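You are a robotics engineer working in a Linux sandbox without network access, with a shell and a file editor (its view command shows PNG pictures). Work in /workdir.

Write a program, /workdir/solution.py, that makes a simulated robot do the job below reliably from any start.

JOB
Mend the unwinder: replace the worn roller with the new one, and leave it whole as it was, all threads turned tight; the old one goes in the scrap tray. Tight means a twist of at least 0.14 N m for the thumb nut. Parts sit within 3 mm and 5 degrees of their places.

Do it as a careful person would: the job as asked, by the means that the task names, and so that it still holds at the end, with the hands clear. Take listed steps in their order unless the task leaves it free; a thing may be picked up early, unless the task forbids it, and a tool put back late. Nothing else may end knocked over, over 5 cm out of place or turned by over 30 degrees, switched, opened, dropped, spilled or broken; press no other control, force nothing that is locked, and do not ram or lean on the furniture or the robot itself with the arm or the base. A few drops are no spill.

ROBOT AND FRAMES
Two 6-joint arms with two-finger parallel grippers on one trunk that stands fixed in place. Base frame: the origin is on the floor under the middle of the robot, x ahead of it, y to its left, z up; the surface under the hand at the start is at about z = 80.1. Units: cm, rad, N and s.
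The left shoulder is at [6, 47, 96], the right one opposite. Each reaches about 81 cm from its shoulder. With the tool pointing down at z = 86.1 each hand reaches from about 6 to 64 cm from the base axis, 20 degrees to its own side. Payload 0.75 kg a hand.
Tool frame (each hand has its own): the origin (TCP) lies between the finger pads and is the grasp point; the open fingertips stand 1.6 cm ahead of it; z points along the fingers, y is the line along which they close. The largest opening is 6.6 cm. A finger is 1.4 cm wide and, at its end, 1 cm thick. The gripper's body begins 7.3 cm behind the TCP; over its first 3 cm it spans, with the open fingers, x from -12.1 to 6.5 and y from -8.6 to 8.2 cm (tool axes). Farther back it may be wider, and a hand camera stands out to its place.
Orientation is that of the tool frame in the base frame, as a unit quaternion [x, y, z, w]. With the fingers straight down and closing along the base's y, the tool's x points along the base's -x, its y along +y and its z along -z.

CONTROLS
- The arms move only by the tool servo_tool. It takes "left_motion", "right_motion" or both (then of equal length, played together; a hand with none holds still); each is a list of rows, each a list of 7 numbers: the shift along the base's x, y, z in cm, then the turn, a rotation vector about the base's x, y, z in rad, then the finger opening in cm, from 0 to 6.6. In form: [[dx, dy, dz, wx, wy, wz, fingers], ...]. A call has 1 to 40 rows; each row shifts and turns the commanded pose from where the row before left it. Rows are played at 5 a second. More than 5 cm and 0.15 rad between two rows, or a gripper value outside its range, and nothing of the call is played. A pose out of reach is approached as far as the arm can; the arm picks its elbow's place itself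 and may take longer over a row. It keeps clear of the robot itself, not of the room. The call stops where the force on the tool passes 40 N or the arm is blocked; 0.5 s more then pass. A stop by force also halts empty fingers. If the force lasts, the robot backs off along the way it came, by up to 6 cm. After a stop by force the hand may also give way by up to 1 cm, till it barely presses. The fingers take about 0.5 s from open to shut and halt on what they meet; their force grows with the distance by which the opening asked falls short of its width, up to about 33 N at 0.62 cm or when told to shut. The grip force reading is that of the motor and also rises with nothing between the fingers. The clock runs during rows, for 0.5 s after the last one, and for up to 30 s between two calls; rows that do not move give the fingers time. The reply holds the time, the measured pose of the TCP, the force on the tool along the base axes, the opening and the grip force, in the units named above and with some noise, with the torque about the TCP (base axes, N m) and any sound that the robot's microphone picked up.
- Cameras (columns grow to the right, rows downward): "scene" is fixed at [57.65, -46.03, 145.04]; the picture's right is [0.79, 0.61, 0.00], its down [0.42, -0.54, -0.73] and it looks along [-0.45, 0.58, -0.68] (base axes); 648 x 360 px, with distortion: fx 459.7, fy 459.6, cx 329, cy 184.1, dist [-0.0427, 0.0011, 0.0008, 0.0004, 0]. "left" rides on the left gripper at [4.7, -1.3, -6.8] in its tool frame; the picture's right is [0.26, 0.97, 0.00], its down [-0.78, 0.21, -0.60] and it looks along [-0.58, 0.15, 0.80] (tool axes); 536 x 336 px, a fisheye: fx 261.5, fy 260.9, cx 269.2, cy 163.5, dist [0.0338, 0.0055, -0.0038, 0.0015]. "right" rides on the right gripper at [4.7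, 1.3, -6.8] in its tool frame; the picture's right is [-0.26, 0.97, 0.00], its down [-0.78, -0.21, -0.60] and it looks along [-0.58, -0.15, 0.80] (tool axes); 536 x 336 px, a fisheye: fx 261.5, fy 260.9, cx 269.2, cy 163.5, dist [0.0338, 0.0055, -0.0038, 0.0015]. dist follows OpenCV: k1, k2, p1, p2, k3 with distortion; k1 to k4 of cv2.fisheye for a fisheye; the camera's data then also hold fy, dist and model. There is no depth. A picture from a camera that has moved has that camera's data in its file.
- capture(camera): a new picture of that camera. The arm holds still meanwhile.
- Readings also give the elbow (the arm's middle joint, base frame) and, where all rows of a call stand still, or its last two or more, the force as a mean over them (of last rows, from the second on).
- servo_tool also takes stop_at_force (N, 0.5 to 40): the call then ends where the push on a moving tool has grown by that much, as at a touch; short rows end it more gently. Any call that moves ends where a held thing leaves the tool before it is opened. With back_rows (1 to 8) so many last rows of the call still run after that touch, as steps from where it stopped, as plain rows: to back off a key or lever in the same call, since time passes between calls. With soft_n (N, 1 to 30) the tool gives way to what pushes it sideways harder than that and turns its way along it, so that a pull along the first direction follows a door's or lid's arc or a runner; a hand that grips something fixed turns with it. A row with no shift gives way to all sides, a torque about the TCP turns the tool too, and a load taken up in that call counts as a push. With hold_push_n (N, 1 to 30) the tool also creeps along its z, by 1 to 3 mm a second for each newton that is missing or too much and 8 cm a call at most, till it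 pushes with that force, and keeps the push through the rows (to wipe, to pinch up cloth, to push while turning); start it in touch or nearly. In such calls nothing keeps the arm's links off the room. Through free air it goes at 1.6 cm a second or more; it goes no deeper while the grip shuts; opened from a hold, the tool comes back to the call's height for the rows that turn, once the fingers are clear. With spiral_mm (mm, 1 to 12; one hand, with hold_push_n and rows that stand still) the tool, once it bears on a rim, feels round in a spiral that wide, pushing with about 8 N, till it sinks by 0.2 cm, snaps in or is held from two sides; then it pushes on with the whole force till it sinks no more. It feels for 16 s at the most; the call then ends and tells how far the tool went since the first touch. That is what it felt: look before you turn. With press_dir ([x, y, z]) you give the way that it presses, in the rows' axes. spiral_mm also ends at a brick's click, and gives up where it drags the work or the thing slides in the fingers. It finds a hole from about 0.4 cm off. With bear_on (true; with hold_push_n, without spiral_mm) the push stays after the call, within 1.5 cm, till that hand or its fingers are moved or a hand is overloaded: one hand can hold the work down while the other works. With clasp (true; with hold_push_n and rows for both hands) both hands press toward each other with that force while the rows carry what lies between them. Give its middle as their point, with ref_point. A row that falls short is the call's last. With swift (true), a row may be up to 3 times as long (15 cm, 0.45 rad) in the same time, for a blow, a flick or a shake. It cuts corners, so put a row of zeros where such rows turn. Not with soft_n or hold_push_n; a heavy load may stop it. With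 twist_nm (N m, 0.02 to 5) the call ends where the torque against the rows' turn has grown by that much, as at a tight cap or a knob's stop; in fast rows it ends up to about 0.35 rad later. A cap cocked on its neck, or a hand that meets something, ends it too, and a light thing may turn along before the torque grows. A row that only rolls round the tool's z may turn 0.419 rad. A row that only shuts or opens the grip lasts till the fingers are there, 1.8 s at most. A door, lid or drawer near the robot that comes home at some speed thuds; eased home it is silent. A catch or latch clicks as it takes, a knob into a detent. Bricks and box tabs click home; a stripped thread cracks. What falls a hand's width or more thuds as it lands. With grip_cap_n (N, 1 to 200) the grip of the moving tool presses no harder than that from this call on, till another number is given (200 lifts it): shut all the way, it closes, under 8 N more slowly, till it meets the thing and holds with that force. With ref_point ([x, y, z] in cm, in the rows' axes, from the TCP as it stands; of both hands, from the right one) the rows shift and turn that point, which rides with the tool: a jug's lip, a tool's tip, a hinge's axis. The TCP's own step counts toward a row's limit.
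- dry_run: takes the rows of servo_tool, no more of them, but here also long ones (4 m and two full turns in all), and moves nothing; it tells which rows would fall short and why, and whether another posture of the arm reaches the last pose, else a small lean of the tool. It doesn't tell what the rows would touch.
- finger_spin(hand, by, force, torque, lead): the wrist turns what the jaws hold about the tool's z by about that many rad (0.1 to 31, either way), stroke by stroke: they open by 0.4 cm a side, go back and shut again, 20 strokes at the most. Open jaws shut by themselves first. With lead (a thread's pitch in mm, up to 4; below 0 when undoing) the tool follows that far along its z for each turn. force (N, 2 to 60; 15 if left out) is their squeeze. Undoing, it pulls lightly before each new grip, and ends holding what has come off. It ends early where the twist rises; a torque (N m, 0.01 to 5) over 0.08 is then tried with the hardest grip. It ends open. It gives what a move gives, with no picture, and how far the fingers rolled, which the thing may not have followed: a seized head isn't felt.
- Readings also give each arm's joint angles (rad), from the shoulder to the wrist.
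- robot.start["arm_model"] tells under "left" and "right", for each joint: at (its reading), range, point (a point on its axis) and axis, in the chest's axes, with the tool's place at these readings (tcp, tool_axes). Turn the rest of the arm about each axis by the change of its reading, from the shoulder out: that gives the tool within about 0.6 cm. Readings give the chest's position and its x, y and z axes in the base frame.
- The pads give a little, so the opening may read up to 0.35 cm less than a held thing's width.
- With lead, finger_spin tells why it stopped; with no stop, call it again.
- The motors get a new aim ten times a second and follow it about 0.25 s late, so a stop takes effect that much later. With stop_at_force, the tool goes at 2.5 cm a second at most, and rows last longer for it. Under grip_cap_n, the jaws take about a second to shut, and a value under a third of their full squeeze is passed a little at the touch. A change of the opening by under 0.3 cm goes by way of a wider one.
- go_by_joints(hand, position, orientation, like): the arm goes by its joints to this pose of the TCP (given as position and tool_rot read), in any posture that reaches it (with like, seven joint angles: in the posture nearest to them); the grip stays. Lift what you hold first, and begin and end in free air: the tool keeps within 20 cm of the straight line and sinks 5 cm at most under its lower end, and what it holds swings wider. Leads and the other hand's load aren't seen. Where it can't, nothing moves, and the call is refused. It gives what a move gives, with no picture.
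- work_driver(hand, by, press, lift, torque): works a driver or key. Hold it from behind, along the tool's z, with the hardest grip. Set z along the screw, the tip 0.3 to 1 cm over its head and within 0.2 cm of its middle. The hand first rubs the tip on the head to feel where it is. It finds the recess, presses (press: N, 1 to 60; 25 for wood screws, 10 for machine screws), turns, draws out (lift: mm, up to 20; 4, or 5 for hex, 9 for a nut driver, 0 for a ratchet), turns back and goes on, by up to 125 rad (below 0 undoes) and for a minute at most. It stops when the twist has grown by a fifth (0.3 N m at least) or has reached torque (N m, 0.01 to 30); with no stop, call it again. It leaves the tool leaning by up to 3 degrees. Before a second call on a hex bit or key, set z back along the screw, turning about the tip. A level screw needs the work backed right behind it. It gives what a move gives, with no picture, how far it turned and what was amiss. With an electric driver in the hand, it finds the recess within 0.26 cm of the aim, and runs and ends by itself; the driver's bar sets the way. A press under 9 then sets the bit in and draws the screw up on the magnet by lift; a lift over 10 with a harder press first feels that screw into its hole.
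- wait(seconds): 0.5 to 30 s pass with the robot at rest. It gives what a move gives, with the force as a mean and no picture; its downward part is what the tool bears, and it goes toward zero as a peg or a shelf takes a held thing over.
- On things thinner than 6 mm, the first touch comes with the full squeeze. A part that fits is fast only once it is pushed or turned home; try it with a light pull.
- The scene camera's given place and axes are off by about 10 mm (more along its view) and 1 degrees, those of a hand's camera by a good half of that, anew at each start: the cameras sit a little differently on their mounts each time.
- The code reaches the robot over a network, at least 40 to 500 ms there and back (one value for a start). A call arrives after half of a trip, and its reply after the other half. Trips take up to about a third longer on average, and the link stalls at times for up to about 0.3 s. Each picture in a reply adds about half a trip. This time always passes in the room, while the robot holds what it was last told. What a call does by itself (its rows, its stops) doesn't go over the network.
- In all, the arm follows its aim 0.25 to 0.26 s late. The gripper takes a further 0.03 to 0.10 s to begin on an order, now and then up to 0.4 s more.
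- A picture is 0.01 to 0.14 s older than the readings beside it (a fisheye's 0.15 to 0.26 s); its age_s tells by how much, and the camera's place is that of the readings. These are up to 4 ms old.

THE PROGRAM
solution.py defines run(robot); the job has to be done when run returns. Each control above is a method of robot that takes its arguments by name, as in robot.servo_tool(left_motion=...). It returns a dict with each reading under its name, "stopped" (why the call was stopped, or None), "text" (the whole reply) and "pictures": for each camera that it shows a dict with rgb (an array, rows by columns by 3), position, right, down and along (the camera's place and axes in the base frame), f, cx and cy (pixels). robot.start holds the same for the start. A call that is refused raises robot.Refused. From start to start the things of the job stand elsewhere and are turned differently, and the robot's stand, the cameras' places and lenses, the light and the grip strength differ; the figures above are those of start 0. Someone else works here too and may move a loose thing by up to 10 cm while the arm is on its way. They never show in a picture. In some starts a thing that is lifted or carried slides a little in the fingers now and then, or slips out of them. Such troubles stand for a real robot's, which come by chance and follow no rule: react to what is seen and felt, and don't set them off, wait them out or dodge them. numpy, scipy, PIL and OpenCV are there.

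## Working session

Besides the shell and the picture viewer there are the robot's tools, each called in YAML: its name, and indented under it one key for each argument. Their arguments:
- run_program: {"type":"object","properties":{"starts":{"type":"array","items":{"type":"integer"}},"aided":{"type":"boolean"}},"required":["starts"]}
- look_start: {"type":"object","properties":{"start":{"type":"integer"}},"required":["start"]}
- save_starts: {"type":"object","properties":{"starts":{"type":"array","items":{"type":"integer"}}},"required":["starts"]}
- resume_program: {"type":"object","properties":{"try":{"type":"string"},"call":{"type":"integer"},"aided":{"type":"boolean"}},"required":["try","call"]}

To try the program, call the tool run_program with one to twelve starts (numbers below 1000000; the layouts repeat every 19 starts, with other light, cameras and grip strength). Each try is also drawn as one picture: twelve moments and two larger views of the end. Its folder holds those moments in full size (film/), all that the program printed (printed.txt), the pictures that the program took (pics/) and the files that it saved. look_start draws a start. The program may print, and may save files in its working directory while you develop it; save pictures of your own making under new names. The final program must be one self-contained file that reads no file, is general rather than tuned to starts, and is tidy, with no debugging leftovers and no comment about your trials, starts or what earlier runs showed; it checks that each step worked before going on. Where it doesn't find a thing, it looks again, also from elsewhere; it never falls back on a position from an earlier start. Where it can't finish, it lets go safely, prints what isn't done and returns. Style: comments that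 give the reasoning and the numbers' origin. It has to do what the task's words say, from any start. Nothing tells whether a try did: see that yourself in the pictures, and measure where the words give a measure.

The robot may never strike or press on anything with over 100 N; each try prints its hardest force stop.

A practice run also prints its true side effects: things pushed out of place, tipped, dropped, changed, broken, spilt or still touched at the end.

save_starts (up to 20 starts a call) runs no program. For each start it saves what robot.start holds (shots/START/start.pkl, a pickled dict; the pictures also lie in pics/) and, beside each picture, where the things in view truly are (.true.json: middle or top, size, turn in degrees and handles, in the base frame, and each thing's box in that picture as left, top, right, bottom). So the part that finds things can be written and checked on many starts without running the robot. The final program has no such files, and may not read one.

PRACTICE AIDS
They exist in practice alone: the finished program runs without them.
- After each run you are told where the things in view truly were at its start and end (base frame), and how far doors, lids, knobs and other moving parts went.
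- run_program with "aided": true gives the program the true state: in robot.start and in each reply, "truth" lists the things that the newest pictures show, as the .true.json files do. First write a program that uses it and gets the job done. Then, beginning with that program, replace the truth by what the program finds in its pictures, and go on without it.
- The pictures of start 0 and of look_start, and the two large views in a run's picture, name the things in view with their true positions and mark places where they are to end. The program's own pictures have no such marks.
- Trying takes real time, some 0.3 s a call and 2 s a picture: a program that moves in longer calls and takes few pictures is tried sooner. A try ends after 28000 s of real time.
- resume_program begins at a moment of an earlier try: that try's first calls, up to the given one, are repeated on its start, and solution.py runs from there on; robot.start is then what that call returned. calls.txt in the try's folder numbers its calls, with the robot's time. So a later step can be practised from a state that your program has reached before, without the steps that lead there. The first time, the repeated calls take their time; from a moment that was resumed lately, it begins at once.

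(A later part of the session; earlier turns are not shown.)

```bash
cd /workdir; sed -n 340,700p parts/task.py
```

```text
                other.park()
        self.hand = hand
        return hand

    def use(self, hand):
        """Puts this hand to work.  Its first look goes to the unwinder, to learn its own tilt."""
        if not self.switch(hand).levelled:
            hand.unwinder = on_bench(self.poses[UNWINDER])
            hand.travel(hand.vantage(apply(hand.unwinder, ROLL / 2), HOVER + 4.5))
            hand.sight()
        return hand

    def choose(self, cost):
        """Puts to work the hand with the least cost, given as a lean; changing hands counts for a little."""
        if self.hand and self.hand.held:
            return self.use(self.hand)
        return self.use(min(self.hands, key=lambda hand: cost(hand) - 0.05 * (hand is self.hand)))

    def spindle(self, height):
        return np.r_[self.poses[UNWINDER][:2, 3], TABLE + height]

    def visit(self, hand=None):
        """Brings a hand over the spindle, by default the one that stands best to it, and gives its picture."""
        for self.poses[UNWINDER] in self.leads(UNWINDER):
            try:
                if hand:
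                    self.use(hand)
                else:
                    self.choose(lambda hand: hand.stretch(hand.over(self.spindle(NUT_LOOSE))) / 40)
                self.hand.spread(AJAR)
                self.hand.travel(self.hand.vantage(self.hand.spindle(0) + self.hand.outward(self.hand.spindle(0))))
                view = self.hand.sight()
            except Unseen:
                continue
            self.poses[UNWINDER] = self.hand.unwinder
            return view

    def spot(self, thing, cost):
        """Finds a thing with the camera of the hand whose cost at its place is least; gives the picture."""
        for T in self.leads(thing):
            hand = self.choose(lambda hand: cost(hand, T[:3, 3]))
            view = hand.look_at(T[:3, 3], HOVER + 2)
            fit = thing.find(view, ON_BENCH)
            if fit:
                self.poses[thing] = fit.T
                return view

    def free_spot(self, hands):
        """A bare place beside the unwinder; the first of these hands that sees a roomy one is put to work."""
        offers = []
        for hand in hands:
            middle = apply(self.use(hand).unwinder, np.r_[PLATE.mean(0), 0])
            view = hand.look_at(middle - 7 * hand.outward(middle), HIGH)
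            offers.append(bare_place(view, hand.unwinder, hand.shoulder))
            if offers[-1][1] >= ROOMY:
                break
        (place, room), hand = max(zip(offers, hands), key=lambda offer: offer[0][1])
        if room < 2.5:
            raise Trouble("there is no bare place on the bench")
        self.use(hand)
        return place

    # Moving parts

    def pick_up(self, part, goal):
        """Takes a part from the bench so that it can be carried upright to goal."""
        self.spot(part, lambda hand, place: hand.lean_for(part, np.r_[place[:2], TABLE], goal))
        if abs(self.poses[part][2, 2]) < 0.5:
            raise Trouble("the %s lies on its side" % part.name)
        hand, foot = self.hand, part.foot(self.poses[part])
        lean = hand.lean_for(part, foot, goal)
        hand.spread(AJAR)
        hand.go(hand.round_part(part, np.r_[foot[:2], CLEAR], lean))
        for above in (part.bite + 2.0, 0.0):
            hand.settle(hand.round_part(part, foot + above * UP, lean), 0.15, 0.2)
            fit = locate(hand.look(), part.outline, [part.on(foot)], (0.8, 0.8, 0), ON_BENCH, 0.08)
            if fit.match < 0.6:
                raise Trouble("the %s isn't where it was" % part.name)
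            foot = part.foot(fit.T)
        hand.settle(hand.round_part(part, foot, lean), 0.12)
        hand.take(part, part.on(foot))
        hand.lift_load()

    def pull_off(self, part, height, goal):
        """Takes a part, whose top is at this height, off the spindle so that it can be carried upright to goal."""
        hand, seat = self.hand, height - part.height
        self.visit(hand)
        lean = hand.lean_for(part, hand.spindle(seat), goal)
        hand.go(hand.round_part(part, hand.spindle(CLEAR - TABLE), lean))
        # The last look is from just above: farther down the fingers hide too much of the unwinder.
        for above in (1.5, 0.3):
            hand.settle(hand.round_part(part, hand.spindle(seat + part.bite + above), lean), 0.15, 0.2)
            hand.sight()
        hand.settle(hand.round_part(part, hand.spindle(seat), lean), 0.1)
        self.poses[part] = part.on(hand.spindle(seat))
        hand.take(part, self.poses[part])
        if part is NUT:
            self.try_lift()
        hand.lift_load()

    def try_lift(self):
        """The unwinder is light enough to come along with a nut that still holds, so a small lift comes first."""
        hand = self.hand
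        angles, level = hand.q, hand.T[2, 3]
        hand.rise(level + 0.9)
        with suppress(Unseen):
            hand.sight()
            if hand.T[2, 3] > level + 0.4:
                return
        hand.drive([angles])
        hand.release()
        hand.levelled = False
        raise Trouble("the nut still holds on the thread")

    def hold_over(self, foot):
        """Brings the load to just above the height of the tray's rim over a place, and gives the picture."""
        hand = self.hand
        hand.go(hand.carrying(np.r_[foot[:2], CLEAR], 1.0))
        hand.look()
        hand.go(hand.carrying(np.r_[foot[:2], TABLE + TRAY_RIM + 0.8], 1.0), step=1.0)
        return hand.look()

    def lower(self, foot):
        """Stands the load on the place foot.  Aimed 0.6 cm deeper, the soft arm presses with some 3 N."""
        hand, part = self.hand, self.hand.held
        self.poses[part] = part.on(foot)
        hand.go(hand.carrying(foot + UP, 1.0), step=1.0)
        hand.go(hand.carrying(foot - 0.6 * UP, 1.0), step=0.4)
        if hand.foot[2] > foot[2] + 0.8:
            hand.look()
        if hand.foot[2] > foot[2] + 0.8:
            raise Trouble("something is in the way of the %s" % part.name)
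        hand.release()
        hand.rise(HOVER)

    def put_down(self, foot):
        self.hold_over(foot)
        self.lower(foot)

    def put_in_tray(self):
        for _ in range(3):
            self.spot(SCRAP_TRAY, None)
            tray = on_bench(self.poses[SCRAP_TRAY])
            if locate(self.hold_over(tray[:3, 3]), tray_outline, [tray], (0.8, 0.8, 0), KNOWN, 0.2).match > 0.55:
                return self.lower(apply(tray, TRAY_FLOOR * UP))
            self.hand.lift_load()
        raise Trouble("the scrap tray isn't under the hand")

    def put_on(self, height):
        """Lowers the load over the stud until its top is at this height."""
        hand, part = self.hand, self.hand.held
        seat = height - part.height
        hand.travel(hand.carrying(hand.spindle(CLEAR - TABLE)))
        hand.sight()
        for _ in range(4):
            for _ in range(4):
                hand.settle(hand.carrying(hand.spindle(STUD_TIP + 0.45)))
                hand.sight()
                if np.linalg.norm((apply(hand.load, -part.height * UP) - hand.spindle(0))[:2]) < 0.08:
                    break
            # A load that comes to rest on the tip is slid to the middle under light pressure.
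            entered = max(seat, ROLLER_SEATED - 0.6)
            for _ in range(3):
                hand.go(hand.carrying(hand.spindle(entered - 0.4)), step=0.3)
                hand.sight()
                if hand.foot[2] - TABLE < entered + 0.3:
                    break
            else:
                hand.lift_load(TABLE + STUD_TIP + 0.6)
                continue
            if entered > seat:
                hand.go(hand.carrying(hand.spindle(seat - 0.5)), step=0.5)
            hand.release()
            hand.rise(HOVER)
            return
        raise Trouble("the %s doesn't go onto the spindle" % part.name)

    # Turning the nut

    def line_up(self):
        """Puts the open fingers round the nut, with the tool's axis on the spindle's; gives the nut's height."""
        hand = self.hand
        for _ in range(4):
            height = hand.nut_height(hand.sight())
            if height is None:
                raise Trouble("the nut isn't on the stud")
            place = hand.spindle(STROKE_TIPS + TIPS)
            goal = hand.over(place, hand.least_lean(place, stretch=59.8))
            if hand.T[2, 3] > place[2] + 2.5:
                hand.settle(shifted(goal, 1.8 * UP), 0.15, 0.3)
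                continue
            far = np.linalg.norm(difference(hand.T, goal)[:3]) > 0.6
            hand.settle(goal, 0.08)
            if not far:
                break
        return height

    def grip_nut(self, way, grip):
        """Winds the wrist back for a stroke, way being +1 to do the nut up, and shuts the fingers."""
        hand = self.hand
        hand.send(hand.finger_rows(LOOSE) + hand.roll_rows(-way * STROKE / 2 - hand.roll) + hand.finger_rows(LOOSE, 2)
                  + hand.finger_rows(0.0), grip_cap_n=grip)
        hand.check_grip(NUT)

    def leave_nut(self):
        hand = self.hand
        hand.send(hand.finger_rows(LOOSE) + hand.roll_rows(-hand.roll) + hand.finger_rows(LOOSE, 2))

    def stroke(self, way, grip=200, **options):
        """Turns the nut by one stroke; tells whether the twist ended it."""
        self.grip_nut(way, grip)
        stopped = self.hand.send(self.hand.roll_rows(way * STROKE) + self.hand.finger_rows(0.0, 2), **options)
        self.leave_nut()
        return stopped

    def undo(self):
        """Turns the nut back until it rests on the stud's plain tip; gives its height there."""
        height = self.line_up()
        for _ in range(12):
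            self.stroke(-1)
            self.stroke(-1)
            # The pitch is 1 mm, so two strokes raise it by 0.11 cm as long as the thread holds.
            before, height = height, self.line_up()
            if height > NUT_LOOSE - 0.2 and height - before < 0.05:
                return height
        raise Trouble("the nut doesn't come undone")

    def run_down(self):
        """Spins the nut down to its seat with a light grip, which can't hurt a thread that has begun askew."""
        height = self.line_up()
        for _ in range(14):
            if height < NUT_TIGHT + 0.06:
                return
            stopped = any(self.stroke(+1, 10, twist_nm=0.1) for _ in range(2))
            height = self.line_up()
            if stopped and height < NUT_TIGHT + 0.15:
                return
            if stopped:
                self.stroke(-1)
        raise Trouble("the nut doesn't run down the thread")

    def tighten(self):
        """Turns the nut on in small steps until it takes TWIST."""
        hand = self.hand
        for _ in range(5):
            hand.send(hand.roll_rows(0.2, 0.05) + hand.finger_rows(LOOSE, 2))
            friction = hand.twist(6)
            self.grip_nut(+1, 200)
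            tight = False
            while hand.roll < STROKE / 2 and not tight:
                if hand.send(hand.roll_rows(0.12, 0.05) + hand.finger_rows(0.0, 2)):
                    break
                tight = hand.twist(1) - friction > TWIST and hand.twist(5) - friction > TWIST
            self.leave_nut()
            height = self.line_up()
            if tight and height < NUT_TIGHT + 0.12:
                return
        raise Trouble("the nut doesn't get tight")

    # The steps

    def nut_off(self):
        view = self.visit()
        if NUT in self.poses and self.hand.nut_height(view) is None:
            return
        height = self.undo()
        self.clear_hand()
        place = self.free_spot(sorted(self.hands, key=lambda hand: hand is not self.hand))
        self.pull_off(NUT, height, place)
        self.put_down(place)

    def worn_to_tray(self):
        def cost(hand, tray):
            return hand.lean_for(WORN, self.spindle(ROLLER_SEATED - WORN.height), np.r_[tray[:2], TABLE])

        for _ in range(3):
            view = self.spot(SCRAP_TRAY, cost)
            tray = on_bench(self.poses[SCRAP_TRAY])
            if WORN in self.poses and tray_filled(view, tray):
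                return
            if WORN not in self.poses or self.hand.seated(self.visit(self.hand), WORN):
                self.pull_off(WORN, ROLLER_SEATED, tray[:3, 3])
            else:
                self.pick_up(WORN, tray[:3, 3])
            self.put_in_tray()
        raise Trouble("the worn roller isn't in the tray")

    def new_on(self):
        for _ in range(3):
            view = self.visit(self.hand)
            if self.hand.seated(view, NEW):
                return
            self.pick_up(NEW, self.spindle(STUD_TIP))
            self.put_on(ROLLER_SEATED)
        raise Trouble("the new roller isn't seated")

    def nut_on(self):
        view = self.visit(self.hand)
        if self.hand.nut_height(view) is None:
            self.pick_up(NUT, self.spindle(STUD_TIP))
            self.put_on(NUT_LOOSE)
        self.visit()
        self.run_down()
        self.tighten()

    def retire(self):
        """Leaves the hands empty and clear.  A load with no better place is lowered where it is."""
        hand = self.hand
        with suppress(Trouble):
            self.clear_hand()
        if hand and hand.held:
            with suppress(Trouble):
                hand.go(shifted(hand.T, (TABLE - hand.foot[2]) * UP), step=0.4, stop_at_force=15)
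            hand.release()
        with suppress(Trouble):
            self.clear_hand()
            for hand in self.hands:
                hand.park()


def run(robot):
    job = Job(robot)
    steps = [(job.nut_off, "taking the thumb nut off"), (job.worn_to_tray, "putting the worn roller in the scrap tray"),
             (job.new_on, "fitting the new roller"), (job.nut_on, "doing the thumb nut up tight")]
    try:
        while steps:
            job.attempt(steps[0][0])
            steps.pop(0)
        print("Done: the new roller is on, the nut is tight and the worn roller is in the tray.")
    except (Trouble, robot.Refused) as trouble:
        print("Giving up, as %s. Not done: %s." % (trouble, "; ".join(words for _, words in steps)))
    job.retire()
```

```bash
cd /workdir; cat dev/devhead.py dev/exp.py dev/lib.py dev/evalparts.py dev/t8.py dev/g.sh dev/o.sh dev/see.py; sed -n '/^def stands_free/,/^Thing/p' dev/parts_v3/shapes.py
```

```text
# ======================= dev harness =======================
import pickle, time, functools, traceback, builtins
np.set_printoptions(precision=2,suppress=True,linewidth=220)
LOG=[]; OUT=open('out.txt','w'); STATE={'truth':{},'n':0,'t':0,'depth':0}
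def say(*a): builtins.print(' '*STATE['depth']+' '.join(str(x) for x in a),file=OUT,flush=True)
def print(*a): say('PRINT',*a); builtins.print(*a)
def truth(name): return STATE['truth'].get(name)
def note(r):
    for t in r.get('truth',[]):
        if 'centre' in t:
            o=STATE['truth'].get(t['name']); job=STATE.get('job'); held=job and job.hand and job.hand.held
            if o and np.linalg.norm(np.subtract(o['centre'],t['centre']))>1.0 and not (held and held.name in t['name']): say('   ** moved',t['name'],o['centre'],'->',t['centre'],'tilt',t.get('tilt'),'call',STATE['n'])
            STATE['truth'][t['name']]=t
class Spy:
    def __init__(s,r): s.r=r; s.start=r.start; s.Refused=r.Refused; note(r.start)
    def __getattr__(s,k):
        def f(**kw):
            if k=='servo_tool' and STATE.get('drop'): maybe_drop(kw)
            try: r=getattr(s.r,k)(**kw)
            except s.Refused as e: say('   !! refused',k,str(e)[:150]); raise
            STATE['n']+=1; STATE['last']=r; STATE['t']=r.get('t',STATE['t']); note(r)
            if r.get('stopped'): say('   !! call',STATE['n'],'stopped:',r['stopped'][:150])
            for l in r.get('text','').split('\n'):
                if 'sound' in l.lower() or 'heard' in l.lower(): say('   !! call',STATE['n'],l[:150])
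            if k=='capture' and kw['camera']=='scene': LOG.append(dict(n=STATE['n'],pic=r['pictures']['scene'],side='scene',truth=dict(STATE['truth'])))
            return r
        return f
def maybe_drop(kw):
    job=STATE['job']; h=job.hand; d=STATE['drop'][0]
    if not h or not h.held or h.held.name!=d[0]: return
    rows=kw.get(h.side+'_motion')
    if not rows or len(rows)<9: return
    if d[1]>0: d[1]-=1; return
    i=int(1+d[2]*(len(rows)-6))
    for r in rows[i:i+3]: r[6]=3.6
    say('   !! DROP',d,'row',i,'of',len(rows)); STATE['drop'].pop(0)
def tr(name):
    t=truth(name); return t and (t['centre'],t['yaw'],t['tilt'])
def wrap_method(cls,name,before=None,after=None):
    f=getattr(cls,name)
    def g(self,*a,**k):
        if before: before(self,*a,**k)
        STATE['depth']+=bool(before)
        try: r=f(self,*a,**k)
        finally: STATE['depth']-=bool(before)
        if after: after(self,r,*a,**k)
        return r
    setattr(cls,name,g)
def _look(self,v):
    LOG.append(dict(n=STATE['n'],pic=STATE['last']['pictures'][self.side],side=self.side,T=self.T,q=self.q,opening=self.opening,mount=self.mount,held=self.held and self.held.name,grasp=self.grasp,unw=self.unwinder,truth=dict(STATE['truth']),hidden=v.hidden))
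    if self.held: say('look',len(LOG)-1,'grasp',self.grasp[:3,3],'lean',round(self.lean,3),'fit',STATE['fit'],'true',tr('thumb nut' if self.held is NUT else self.held.name))
wrap_method(Hand,'look',after=_look)
_locate=locate
def locate(*a,**k):
    f=_locate(*a,**k); STATE['fit']=(round(f.match,2),f.count); return f
def _sight(h,v):
    s=''
    if h.held: s=f'foot {apply(h.load,-h.held.height*UP)-h.spindle(0)}'
    say('sight',len(LOG)-1,'n',STATE['n'],h.side[0],STATE['fit'],h.unwinder[:2,3],'tilt',np.degrees(h.tilt[:2]).round(1),'lift',round(h.lift,2),'tcp',h.T[:3,3]-h.spindle(0),'st',round(h.stretch(h.T),1),s)
wrap_method(Hand,'sight',after=_sight)
wrap_method(Hand,'on_spindle',after=lambda h,r,v,p,*a: say(' on_spindle',p.name,r and round(r,2),STATE['fit'],tr('thumb nut' if p is NUT else p.name)))
wrap_method(Hand,'check_grip',after=lambda h,r,p: p is NUT and abs(h.roll)>1 or say('grip',p.name,h.opening))
_settle=Hand.settle
def settle(h,goal,*a,**k):
    n=STATE['n']; _settle(h,goal,*a,**k); m=difference(h.T,goal)
    if STATE['n']-n>8: say('settle calls',STATE['n']-n,'miss',m[:3],np.degrees(m[3:]))
Hand.settle=settle
def short(x):
    return x.name if isinstance(x,(Part,Thing)) else x.side if isinstance(x,Hand) else '' if callable(x) or isinstance(x,list) else x
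for name in [n for n in vars(Job) if callable(vars(Job)[n]) and n not in ('__init__','attempt','use','stroke','line_up','switch','choose','spindle','leads','wide_views','grip_nut','leave_nut','clear_hand')]:
    wrap_method(Job,name,before=lambda j,*a,name=name,**k: say('>',name,*[short(x) for x in a],'n',STATE['n'],'t',STATE['t']))
wrap_method(Job,'__init__',after=lambda j,r,*a: STATE.update(job=j))
def tname(p): return 'thumb nut' if p is NUT else p.name
wrap_method(Job,'spot',after=lambda j,r,p,c: say(' spotted',len(LOG)-1,j.hand.side[0],j.poses[p][:3,3],tr(tname(p))))
wrap_method(Job,'free_spot',after=lambda j,r,h: say(' free',len(LOG)-1,j.hand.side[0],r-j.hand.spindle(0)))
def wrap_fn(name,after):
    f=globals()[name]
    def g(*a,**k):
        r=f(*a,**k); after(r,*a,**k); return r
    globals()[name]=g
wrap_fn('bare_place',lambda r,*a: say(' bare',len(LOG)-1,r))
wrap_fn('tray_filled',lambda r,*a: say(' filled',len(LOG)-1,r))
wrap_method(Job,'hold_over',after=lambda j,r,f: say(' over',f))
wrap_method(Job,'lower',before=lambda j,f: say('lastfit',STATE['fit']))
wrap_method(Hand,'twist',after=lambda h,r,n: n>1 and say(' twist',round(r,3),'roll',round(h.roll,2),tr('thumb nut')))
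_stroke=Job.stroke
def stroke(j,*a,**k):
    STATE['stroke']=True
    try: return _stroke(j,*a,**k)
    finally: STATE['stroke']=False
Job.stroke=stroke
def dump(): pickle.dump(LOG,open('log.pkl','wb'))
_run=run
def run(robot):
    try: main(Spy(robot))
    except Exception: say(traceback.format_exc())
    say('END',STATE['n'],STATE['t'],{k:tr(k) for k in ('thumb nut','new roller','worn roller','scrap tray','unwinder')})
    dump()
main=_run

def main(robot):
    job=Job(robot); rng=np.random.default_rng(int(abs(robot.start['left_position'][0]*1e4+robot.start['right_position'][1]*100)))
    def survey(part):
        STATE['drop']=None
        job.clear_hand(); robot.wait(seconds=3)
        next(job.wide_views())
        t=truth(tname(part)); c=np.array(t['centre']); h=job.hand
        say('RESULT',part.name,'rel',c-job.spindle(0),'tilt',t['tilt'],'yaw',t['yaw'],'scene',len(LOG)-1)
        for h in job.hands:
            try:
                if h.lean_for(part,np.r_[c[:2],TABLE])<0.6 and c[2]>79:
                    job.use(h); h.look_at(c,HIGH-4); h.look_at(c,HOVER+2); say('SURVEY',part.name,len(LOG)-2,len(LOG)-1,tr(tname(part)))
            except Trouble as e: say('survey',e)
    def trial(part,f,first=0):
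        STATE['drop']=[[part.name,first+int(rng.integers(0,2)),rng.random()]]
        try: f()
        except Trouble as e: say('PRINT',e)
        survey(part)
    trial(NUT,job.nut_off,1)
    if truth('thumb nut')['centre'][2]>86: job.nut_off()
    def worn():
        job.spot(SCRAP_TRAY,lambda hand,tray: hand.lean_for(WORN, job.spindle(2), np.r_[tray[:2], TABLE])); job.pull_off(WORN,ROLLER_SEATED,job.poses[SCRAP_TRAY][:3,3]); job.put_in_tray()
    trial(WORN,worn)
    if truth('worn roller')['centre'][2]>83.8 and job.hand.seated(job.visit(),WORN): worn()
    def new(): job.pick_up(NEW, job.spindle(STUD_TIP)); job.put_on(ROLLER_SEATED)
    trial(NEW,new)
import sys,pickle,glob,json,os,time
sys.path.insert(0,'/workdir/dev')
from mont import mont
PARTS=['motion','view','shapes','task']
for n in PARTS:
    f=f'/workdir/parts/{n}.py'
    if os.path.exists(f): exec(compile(open(f).read(),f,'exec'))
np.set_printoptions(precision=2,suppress=True,linewidth=200)
def img(view,S=1,g=0.8): return cv2.resize((np.clip(view.rgb*0.85,0,1)**g*255).astype(np.uint8)[:,:,::-1],None,fx=S,fy=S,interpolation=cv2.INTER_CUBIC)
def dots(im,uv,S=1,col=(0,255,0),r=1):
    for p in uv:
        if np.isfinite(p).all() and abs(p).max()<5000: cv2.circle(im,tuple(np.round(((p+0.5)*S-0.5)*16).astype(int)),int(r*16),col,-1,cv2.LINE_AA,4)
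def start(s): return pickle.load(open(f'/workdir/shots/{s}/start.pkl','rb'))
def things(s):
    T={}
    for c in ['scene','left','right']:
        for t in json.load(open(f'/workdir/shots/{s}/pics/000_{c}.true.json'))['things']:
            if 'centre' in t: T[t['name']]=t
    return T
def toolT(r,side): return pose(Rotation.from_quat(r[side+'_tool_rot']).as_matrix(),r[side+'_position'])
def truth(r,name):
    for t in r.get('truth',[]):
        if t['name']==name and 'centre' in t: return t
def log(run): return pickle.load(open(f'/workdir/runs/{run}/log.pkl','rb'))
def view_of(e):
    v=View(e['pic'])
    if e['side']!='scene': v.T=e['T']@inv(e['mount']); v.hidden=e['hidden']
    return v
def draw(im,v,shape,T,S=1,col=(0,255,0)):
    C=inv(v.T)@T; o=shape(inv(C)[:3,3]); dots(im,v.project(apply(C,o.points)),S,col)
import sys
exec(open('/workdir/dev/lib.py').read())
R=[]; tag=sys.argv[1]
for run in sys.argv[2:]:
    L=log(run); unw=None; n=0
    for i,e in enumerate(L):
        if e['side']!='scene':
            unw=e['unw']
            if e['held'] or e['T'][2,3]<93.5: continue
        if unw is None or i<10: continue
        n+=1
        if not run.startswith('022') and n%2: continue
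        v=view_of(e)
        for part,name in ((NUT,'thumb nut'),(WORN,'worn roller'),(NEW,'new roller')):
            t=e['truth'].get(name)
            if not t: continue
            c=np.array(t['centre'])
            if np.linalg.norm(c[:2]-unw[:2,3])<1.2 and c[2]>83.9: continue
            vis=v.shows(v.project(apply(inv(v.T),c))[None],12)[0] and c[2]>80
            t0=time.time(); F=part_fits(v,part,unw); dt=time.time()-t0; rows=[]
            for a in F:
                if a.match<.55 or a.count<20: continue
                d=np.linalg.norm((part.foot(a.T)-c)[:2]); near=d<(5 if e['side']=='scene' else 1.8)
                good=near and abs(abs(a.T[2,2])-abs(np.cos(np.radians(t['tilt']))))<.5
                rows.append(dict(kind='T' if good else 'N' if near else 'F',T=a.T,match=a.match,count=a.count,up=abs(a.T[2,2])>.5,colour=colour_of(v,part,a.T)))
            R.append(dict(run=run,i=i,part=name,vis=vis,scene=e['side']=='scene',z=e['T'][2,3] if 'T' in e else 0,c=c,tilt=t['tilt'],rows=rows,dt=dt))
pickle.dump(R,open(f'/workdir/dev/R{tag}.pkl','wb'))
exec(open('/workdir/dev/lib.py').read())
import functools
log=functools.lru_cache(3)(log)
R=pickle.load(open('dev/Ra.pkl','rb'))+pickle.load(open('dev/Rb.pkl','rb'))
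P={'thumb nut':NUT,'worn roller':WORN,'new roller':NEW}
def feats(view,part,T):
    hull=view.project(apply(inv(view.T)@T,part.hull())); sc=view.scale(T[:3,3])
    ang=np.arange(32)*np.pi/16; out=np.c_[np.cos(ang),np.sin(ang)]
    # support points of a smooth hull
    ring_=cv2.convexHull(hull.astype(np.float32))[:,0]; ring_=np.r_[ring_,ring_[:1]]
    d=np.r_[0,np.cumsum(np.linalg.norm(np.diff(ring_,axis=0),axis=1))]; t=np.linspace(0,d[-1],40,endpoint=False)
    rim=np.c_[np.interp(t,d,ring_[:,0]),np.interp(t,d,ring_[:,1])]; out=rim-rim.mean(0); out/=np.linalg.norm(out,axis=1)[:,None]
    ins=sample(view.rgb,rim-0.35*sc*out); col=np.median(ins,axis=0)
    o=sample(view.rgb,rim+np.array([0.25,0.5,0.75])[:,None,None]*sc*out)
    plain=np.abs(ins-col).max(1)<0.15; dist=(o-col).max(2).max(0)>0.2; vis=view.shows(rim)
    return col,plain[vis].mean() if vis.any() else 0,(plain&dist).mean(),vis.mean()
D=[]
for r in sorted(R,key=lambda r:r['run']):
    v=None
    for w in r['rows']:
        v=v or view_of(log(r['run'])[r['i']]); part=P[r['part']]
        f=part.foot(w['T']); d=np.linalg.norm((f-r['c'])[:2]); near=d<(5 if r['scene'] else 0.5+0.09*np.linalg.norm(f-v.T[:3,3]))
        w['kind']='T' if near and w['up']==(r['tilt']<45) else 'N' if near else 'F'
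        w['colour'],w['plain'],w['dist'],w['vis']=feats(v,part,w['T'])
pickle.dump(R,open('dev/R.pkl','wb'))
W=Hh=300; im=np.full((2*Hh,4*W,3),255,np.uint8)
for k,(part,up) in enumerate([(p,u) for p in ('thumb nut','worn roller') for u in (True,False)]):
  for scene in (0,1):
    cv2.rectangle(im,(k*W,scene*Hh),(k*W+W,scene*Hh+Hh),(0,0,0)); cv2.putText(im,f'{part} {"up" if up else "lie"} {"scene" if scene else "hand"}',(k*W+3,scene*Hh+Hh-5),0,.45,(0,0,0))
    for g in np.arange(.6,1,.1): cv2.line(im,(k*W+int((g-.5)*580),scene*Hh),(k*W+int((g-.5)*580),scene*Hh+Hh),(220,220,220))
    for g in np.arange(.2,1,.2): cv2.line(im,(k*W,scene*Hh+int((1.03-g)*280)),(k*W+W,scene*Hh+int((1.03-g)*280)),(220,220,220))
    for kind,col in (('F',(0,0,255)),('N',(255,150,0)),('T',(0,170,0))):
      for r in R:
        if r['part']!=part or r['scene']!=scene or (part=='worn roller' and abs(r['c'][2]-82.4)<.05 and kind!='F'): continue
        for w in r['rows']:
            g=w['colour'].mean(); ok=np.ptp(w['colour'])<.25 and w['vis']>.7 and (g<.55 if part=='thumb nut' else .3<g<.85)
            if w['kind']==kind and w['up']==up and ok: cv2.circle(im,(k*W+int((w['match']-.5)*580+np.random.randn()*1.5),scene*Hh+int((1.03-w['dist'])*280+np.random.randn()*1.5)),2,col,-1)
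cv2.imwrite('view/a.png',im)
#!/bin/bash
# grasp summary
for d in "$@"; do echo -n "${d##*start}"; grep -E 'look [0-9]+ grasp|grip |\*\* moved|PRINT|!!' $d/out.txt | grep -v Done | sed 's/  */ /g; s/\[ /[/g' | awk '/^ *grip/{printf " |%s:", substr($2,1,3); last=""; next} /moved|PRINT|!!/{printf "\n    %s\n", substr($0,1,130); next} {gsub(/[][(),]/," "); z=$6; if(last==""||(z-last>0.2)||(last-z>0.2)||$10<0.6) printf " (z%s l%s m%s)", $6,$8,$10; last=z}'; echo; done
#!/bin/bash
# o.sh run [grep -v pattern]
sed 's/\([^ ]\)  */\1 /g; s/\[ /[/g; s/ \]/]/g' /workdir/runs/$1/out.txt | grep -Ev "${2:-^$}" | cut -c1-210
import sys
exec(open('/workdir/dev/lib.py').read())
run=sys.argv[1]; L=log(run); ims=[]; idx=[int(a) for a in sys.argv[2:]]
for i in idx:
    e=L[i]; v=view_of(e); im=img(v)
    if e['side']!='scene': im[cv2.morphologyEx(v.hidden,cv2.MORPH_GRADIENT,np.ones((2,2)))>0]=(255,128,0)
    ims.append(im)
mont(ims,2 if len(ims)<5 else 3,'/workdir/view/a.png',idx)
def stands_free(view, part, T):
    middle = apply(T, -part.height / 2 * UP)
    around = Outline().circle(np.zeros(3), np.hypot(part.radius, part.height / 2) + 0.5, 40, 1).points[:, :2]
    pixels = view.project(apply(inv(view.T), middle)) + around * view.scale(middle)
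    return np.sum((sample(view.rgb, pixels).min(axis=1) > 0.75) & view.shows(pixels)) > 0.4 * view.shows(pixels).sum()


def find_part(view, part, spread):
    """Looks all over the picture for a part that stands or lies on the bench."""
    rgb, seen = view.from_above(TABLE + part.height * (1.0 if part is NUT else 0.5))
    red, green, blue = np.moveaxis(rgb, 2, 0)
    if part is NEW:
        places = peaks(ring_mean(seen & (green - blue > 0.12) & (red - green > 0.12) & (green > 1.6 * blue), 0, 1.6), 4, 0.3)
    else:
        # A patch without colour that is darker than the bench round it, the print being wiped out.
        white = cv2.morphologyEx(np.where(seen, np.minimum(rgb.max(axis=2), 1), 0.7), cv2.MORPH_CLOSE, ring(0, 0.5))
        places = peaks(ring_mean(white, 2.6, 3.4) - ring_mean(white + ~seen, 0, 1.4), 6, 0.08)
    if part is NUT:
        brass = ring_mean(seen * (green - blue), 0.3, 0.6) - 2 * ring_mean(seen * np.abs(green - blue), 0.9, 1.3)
        places = np.r_[places, peaks(brass * ring_mean(seen & (green < 0.5), 0.8, 1.2), 3, 0.02)]
    fits = []
    for x, y in places:
        fits.append(locate(view, part.outline, [standing(x, y, TABLE + part.height)], (1.4, 1.4, 0), spread, 0.1))
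        fit = locate(view, part.lying_outline, [standing(x, y, TABLE, yaw) for yaw in np.arange(0, np.pi, 0.26)],
                     (1.0, 1.0, 0), spread, 0.1)
        if fit.match >= part.match:
            fits.append(Fit(fit.T @ part.lying, fit.match, fit.count))
    # Other dark things nearly pass for the nut or the worn roller, but they don't stand free on white.
    return best_fit([fit for fit in fits if part is NEW or stands_free(view, part, fit.T)], 0.72, 30)


Thing = namedtuple("Thing", "name find")
```

```bash
cd /workdir
grep -h '^ *sight' runs/021_*/out.txt runs/022_*/out.txt | sed 's/[(),]/ /g' | awk '{m=int($6*20)/20; c=int($7/20)*20; h[m" "c]++} END{for(k in h) print k,h[k]}' | sort -n | awk '{a[$1]=a[$1]" "$2":"$3} END{for(k in a) print k,a[k]}' | sort -n; grep -h '^ *sight' runs/021_*/out.txt runs/022_*/out.txt | sed 's/[(),]/ /g' | awk '$6<0.75' | cut -c1-170 | sed 's/  */ /g' | head -30
```

```text
0.6  160:1
0.65  100:3 120:3 140:1
0.7  100:7 120:8 140:2 160:1
0.75  100:4 120:26 140:4 160:1 80:2
0.8  100:38 120:16 140:8 160:4 60:3 80:8
0.85  100:18 120:12 140:5 160:4 40:1 60:2 80:6
0.9  100:126 120:106 140:24 160:6 60:4 80:47
0.95  100:74 120:63 140:12 160:10 60:4 80:35
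1  140:1
 sight 2 n 9 l 0.69 140 [38.8 11.54] tilt [-1.4 1.7] lift 0.04 tcp [-1.26 -0.68 12.44] st 50.1 
 sight 3 n 10 l 0.7 140 [38.81 11.52] tilt [-1.5 1.6] lift 0.04 tcp [-1.27 -0.66 12.44] st 50.1 
 sight 4 n 12 l 0.67 129 [38.89 11.54] tilt [-1.3 1.4] lift -0.03 tcp [-0.13 0.01 9.74] st 49.8 
 sight 5 n 14 l 0.67 130 [38.99 11.54] tilt [-1.1 1.4] lift -0.07 tcp [-0.06 0.01 8.08] st 49.4 
 sight 6 n 21 l 0.72 126 [38.75 11.57] tilt [-0.9 1.2] lift -0.07 tcp [ 0.15 -0.06 8.17] st 49.4 
 sight 7 n 30 l 0.73 128 [38.73 11.6 ] tilt [-0.8 1.1] lift -0.08 tcp [ 0.08 -0.1 8.25] st 49.4 
 sight 8 n 39 l 0.72 129 [38.67 11.6 ] tilt [-0.7 1. ] lift -0.05 tcp [ 0.09 -0. 8.39] st 49.4 
 sight 9 n 48 l 0.73 128 [38.56 11.59] tilt [-0.7 0.9] lift -0.05 tcp [ 0.14 -0.06 8.3 ] st 49.4 
 sight 24 n 125 l 0.72 110 [38.47 11.59] tilt [-0.6 0.6] lift -0.14 tcp [ 0.04 -0. 8.91] st 44.9 
 sight 48 n 206 l 0.73 132 [38.46 11.56] tilt [-0.5 0.7] lift -0.04 tcp [-0.03 0.02 11.12] st 50.1 foot [-0.01 0.03 9.33]
 sight 52 n 219 l 0.74 138 [38.47 11.53] tilt [-0.4 0.7] lift -0.02 tcp [-0.84 -0.62 12.61] st 50.5 
 sight 55 n 230 l 0.74 131 [38.34 11.63] tilt [-0.5 0.6] lift -0.06 tcp [ 0.11 -0.06 8.06] st 49.3 
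 sight 25 n 140 r 0.74 115 [44.1 6.72] tilt [-0.7 1.9] lift -0.1 tcp [-0.01 0.21 8.85] st 58.3 
 sight 26 n 142 r 0.74 111 [44.1 6.71] tilt [-0.6 1.9] lift -0.14 tcp [-0.03 0.05 7.97] st 58.0 
 sight 24 n 111 r 0.74 139 [39.25 6.48] tilt [-1.4 0.9] lift 0.38 tcp [-2.33 -2.09 11.98] st 57.8 
 sight 25 n 116 r 0.68 106 [39.19 6.47] tilt [-1.7 1. ] lift 0.18 tcp [ 0.13 -0.09 9.04] st 58.4 
 sight 26 n 118 r 0.74 110 [39.24 6.44] tilt [-1.9 1. ] lift 0.19 tcp [-0.14 0.04 7.74] st 58.1 
 sight 32 n 142 r 0.72 141 [39.24 6.31] tilt [-1.8 1. ] lift 0.32 tcp [-2.21 -2.03 12.71] st 58.0 
 sight 22 n 121 r 0.74 166 [38.64 7.19] tilt [0.8 1.4] lift 0.35 tcp [-3.37 -2.93 17.27] st 57.3 
 sight 24 n 127 r 0.69 132 [38.65 7.16] tilt [0.8 1.5] lift 0.3 tcp [-1.96 -1.89 12.4 ] st 58.3 
 sight 1 n 6 l 0.66 113 [40.26 11.38] tilt [3.5 1. ] lift -0.02 tcp [ 1.32 3.79 17. ] st 52.2 
 sight 2 n 9 l 0.68 110 [39.92 11.47] tilt [3.2 1. ] lift -0.11 tcp [ 0.08 -0.23 12.36] st 51.7 
 sight 3 n 10 l 0.73 110 [39.77 11.49] tilt [3.1 1. ] lift -0.1 tcp [ 0.23 -0.25 12.37] st 51.7 
sight 7 n 23 r 0.64 172 [39.94 11.47] tilt [-0.4 1.7] lift 0.35 tcp [-5.2 -4.21 17.39] st 57.2 
 sight 10 n 33 l 0.74 116 [39.7 11.53] tilt [3.1 0.9] lift -0.13 tcp [-0.12 -0.25 12.46] st 51.5 
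 sight 11 n 34 l 0.74 116 [39.67 11.53] tilt [3. 0.9] lift -0.12 tcp [-0.09 -0.25 12.47] st 51.5 
```

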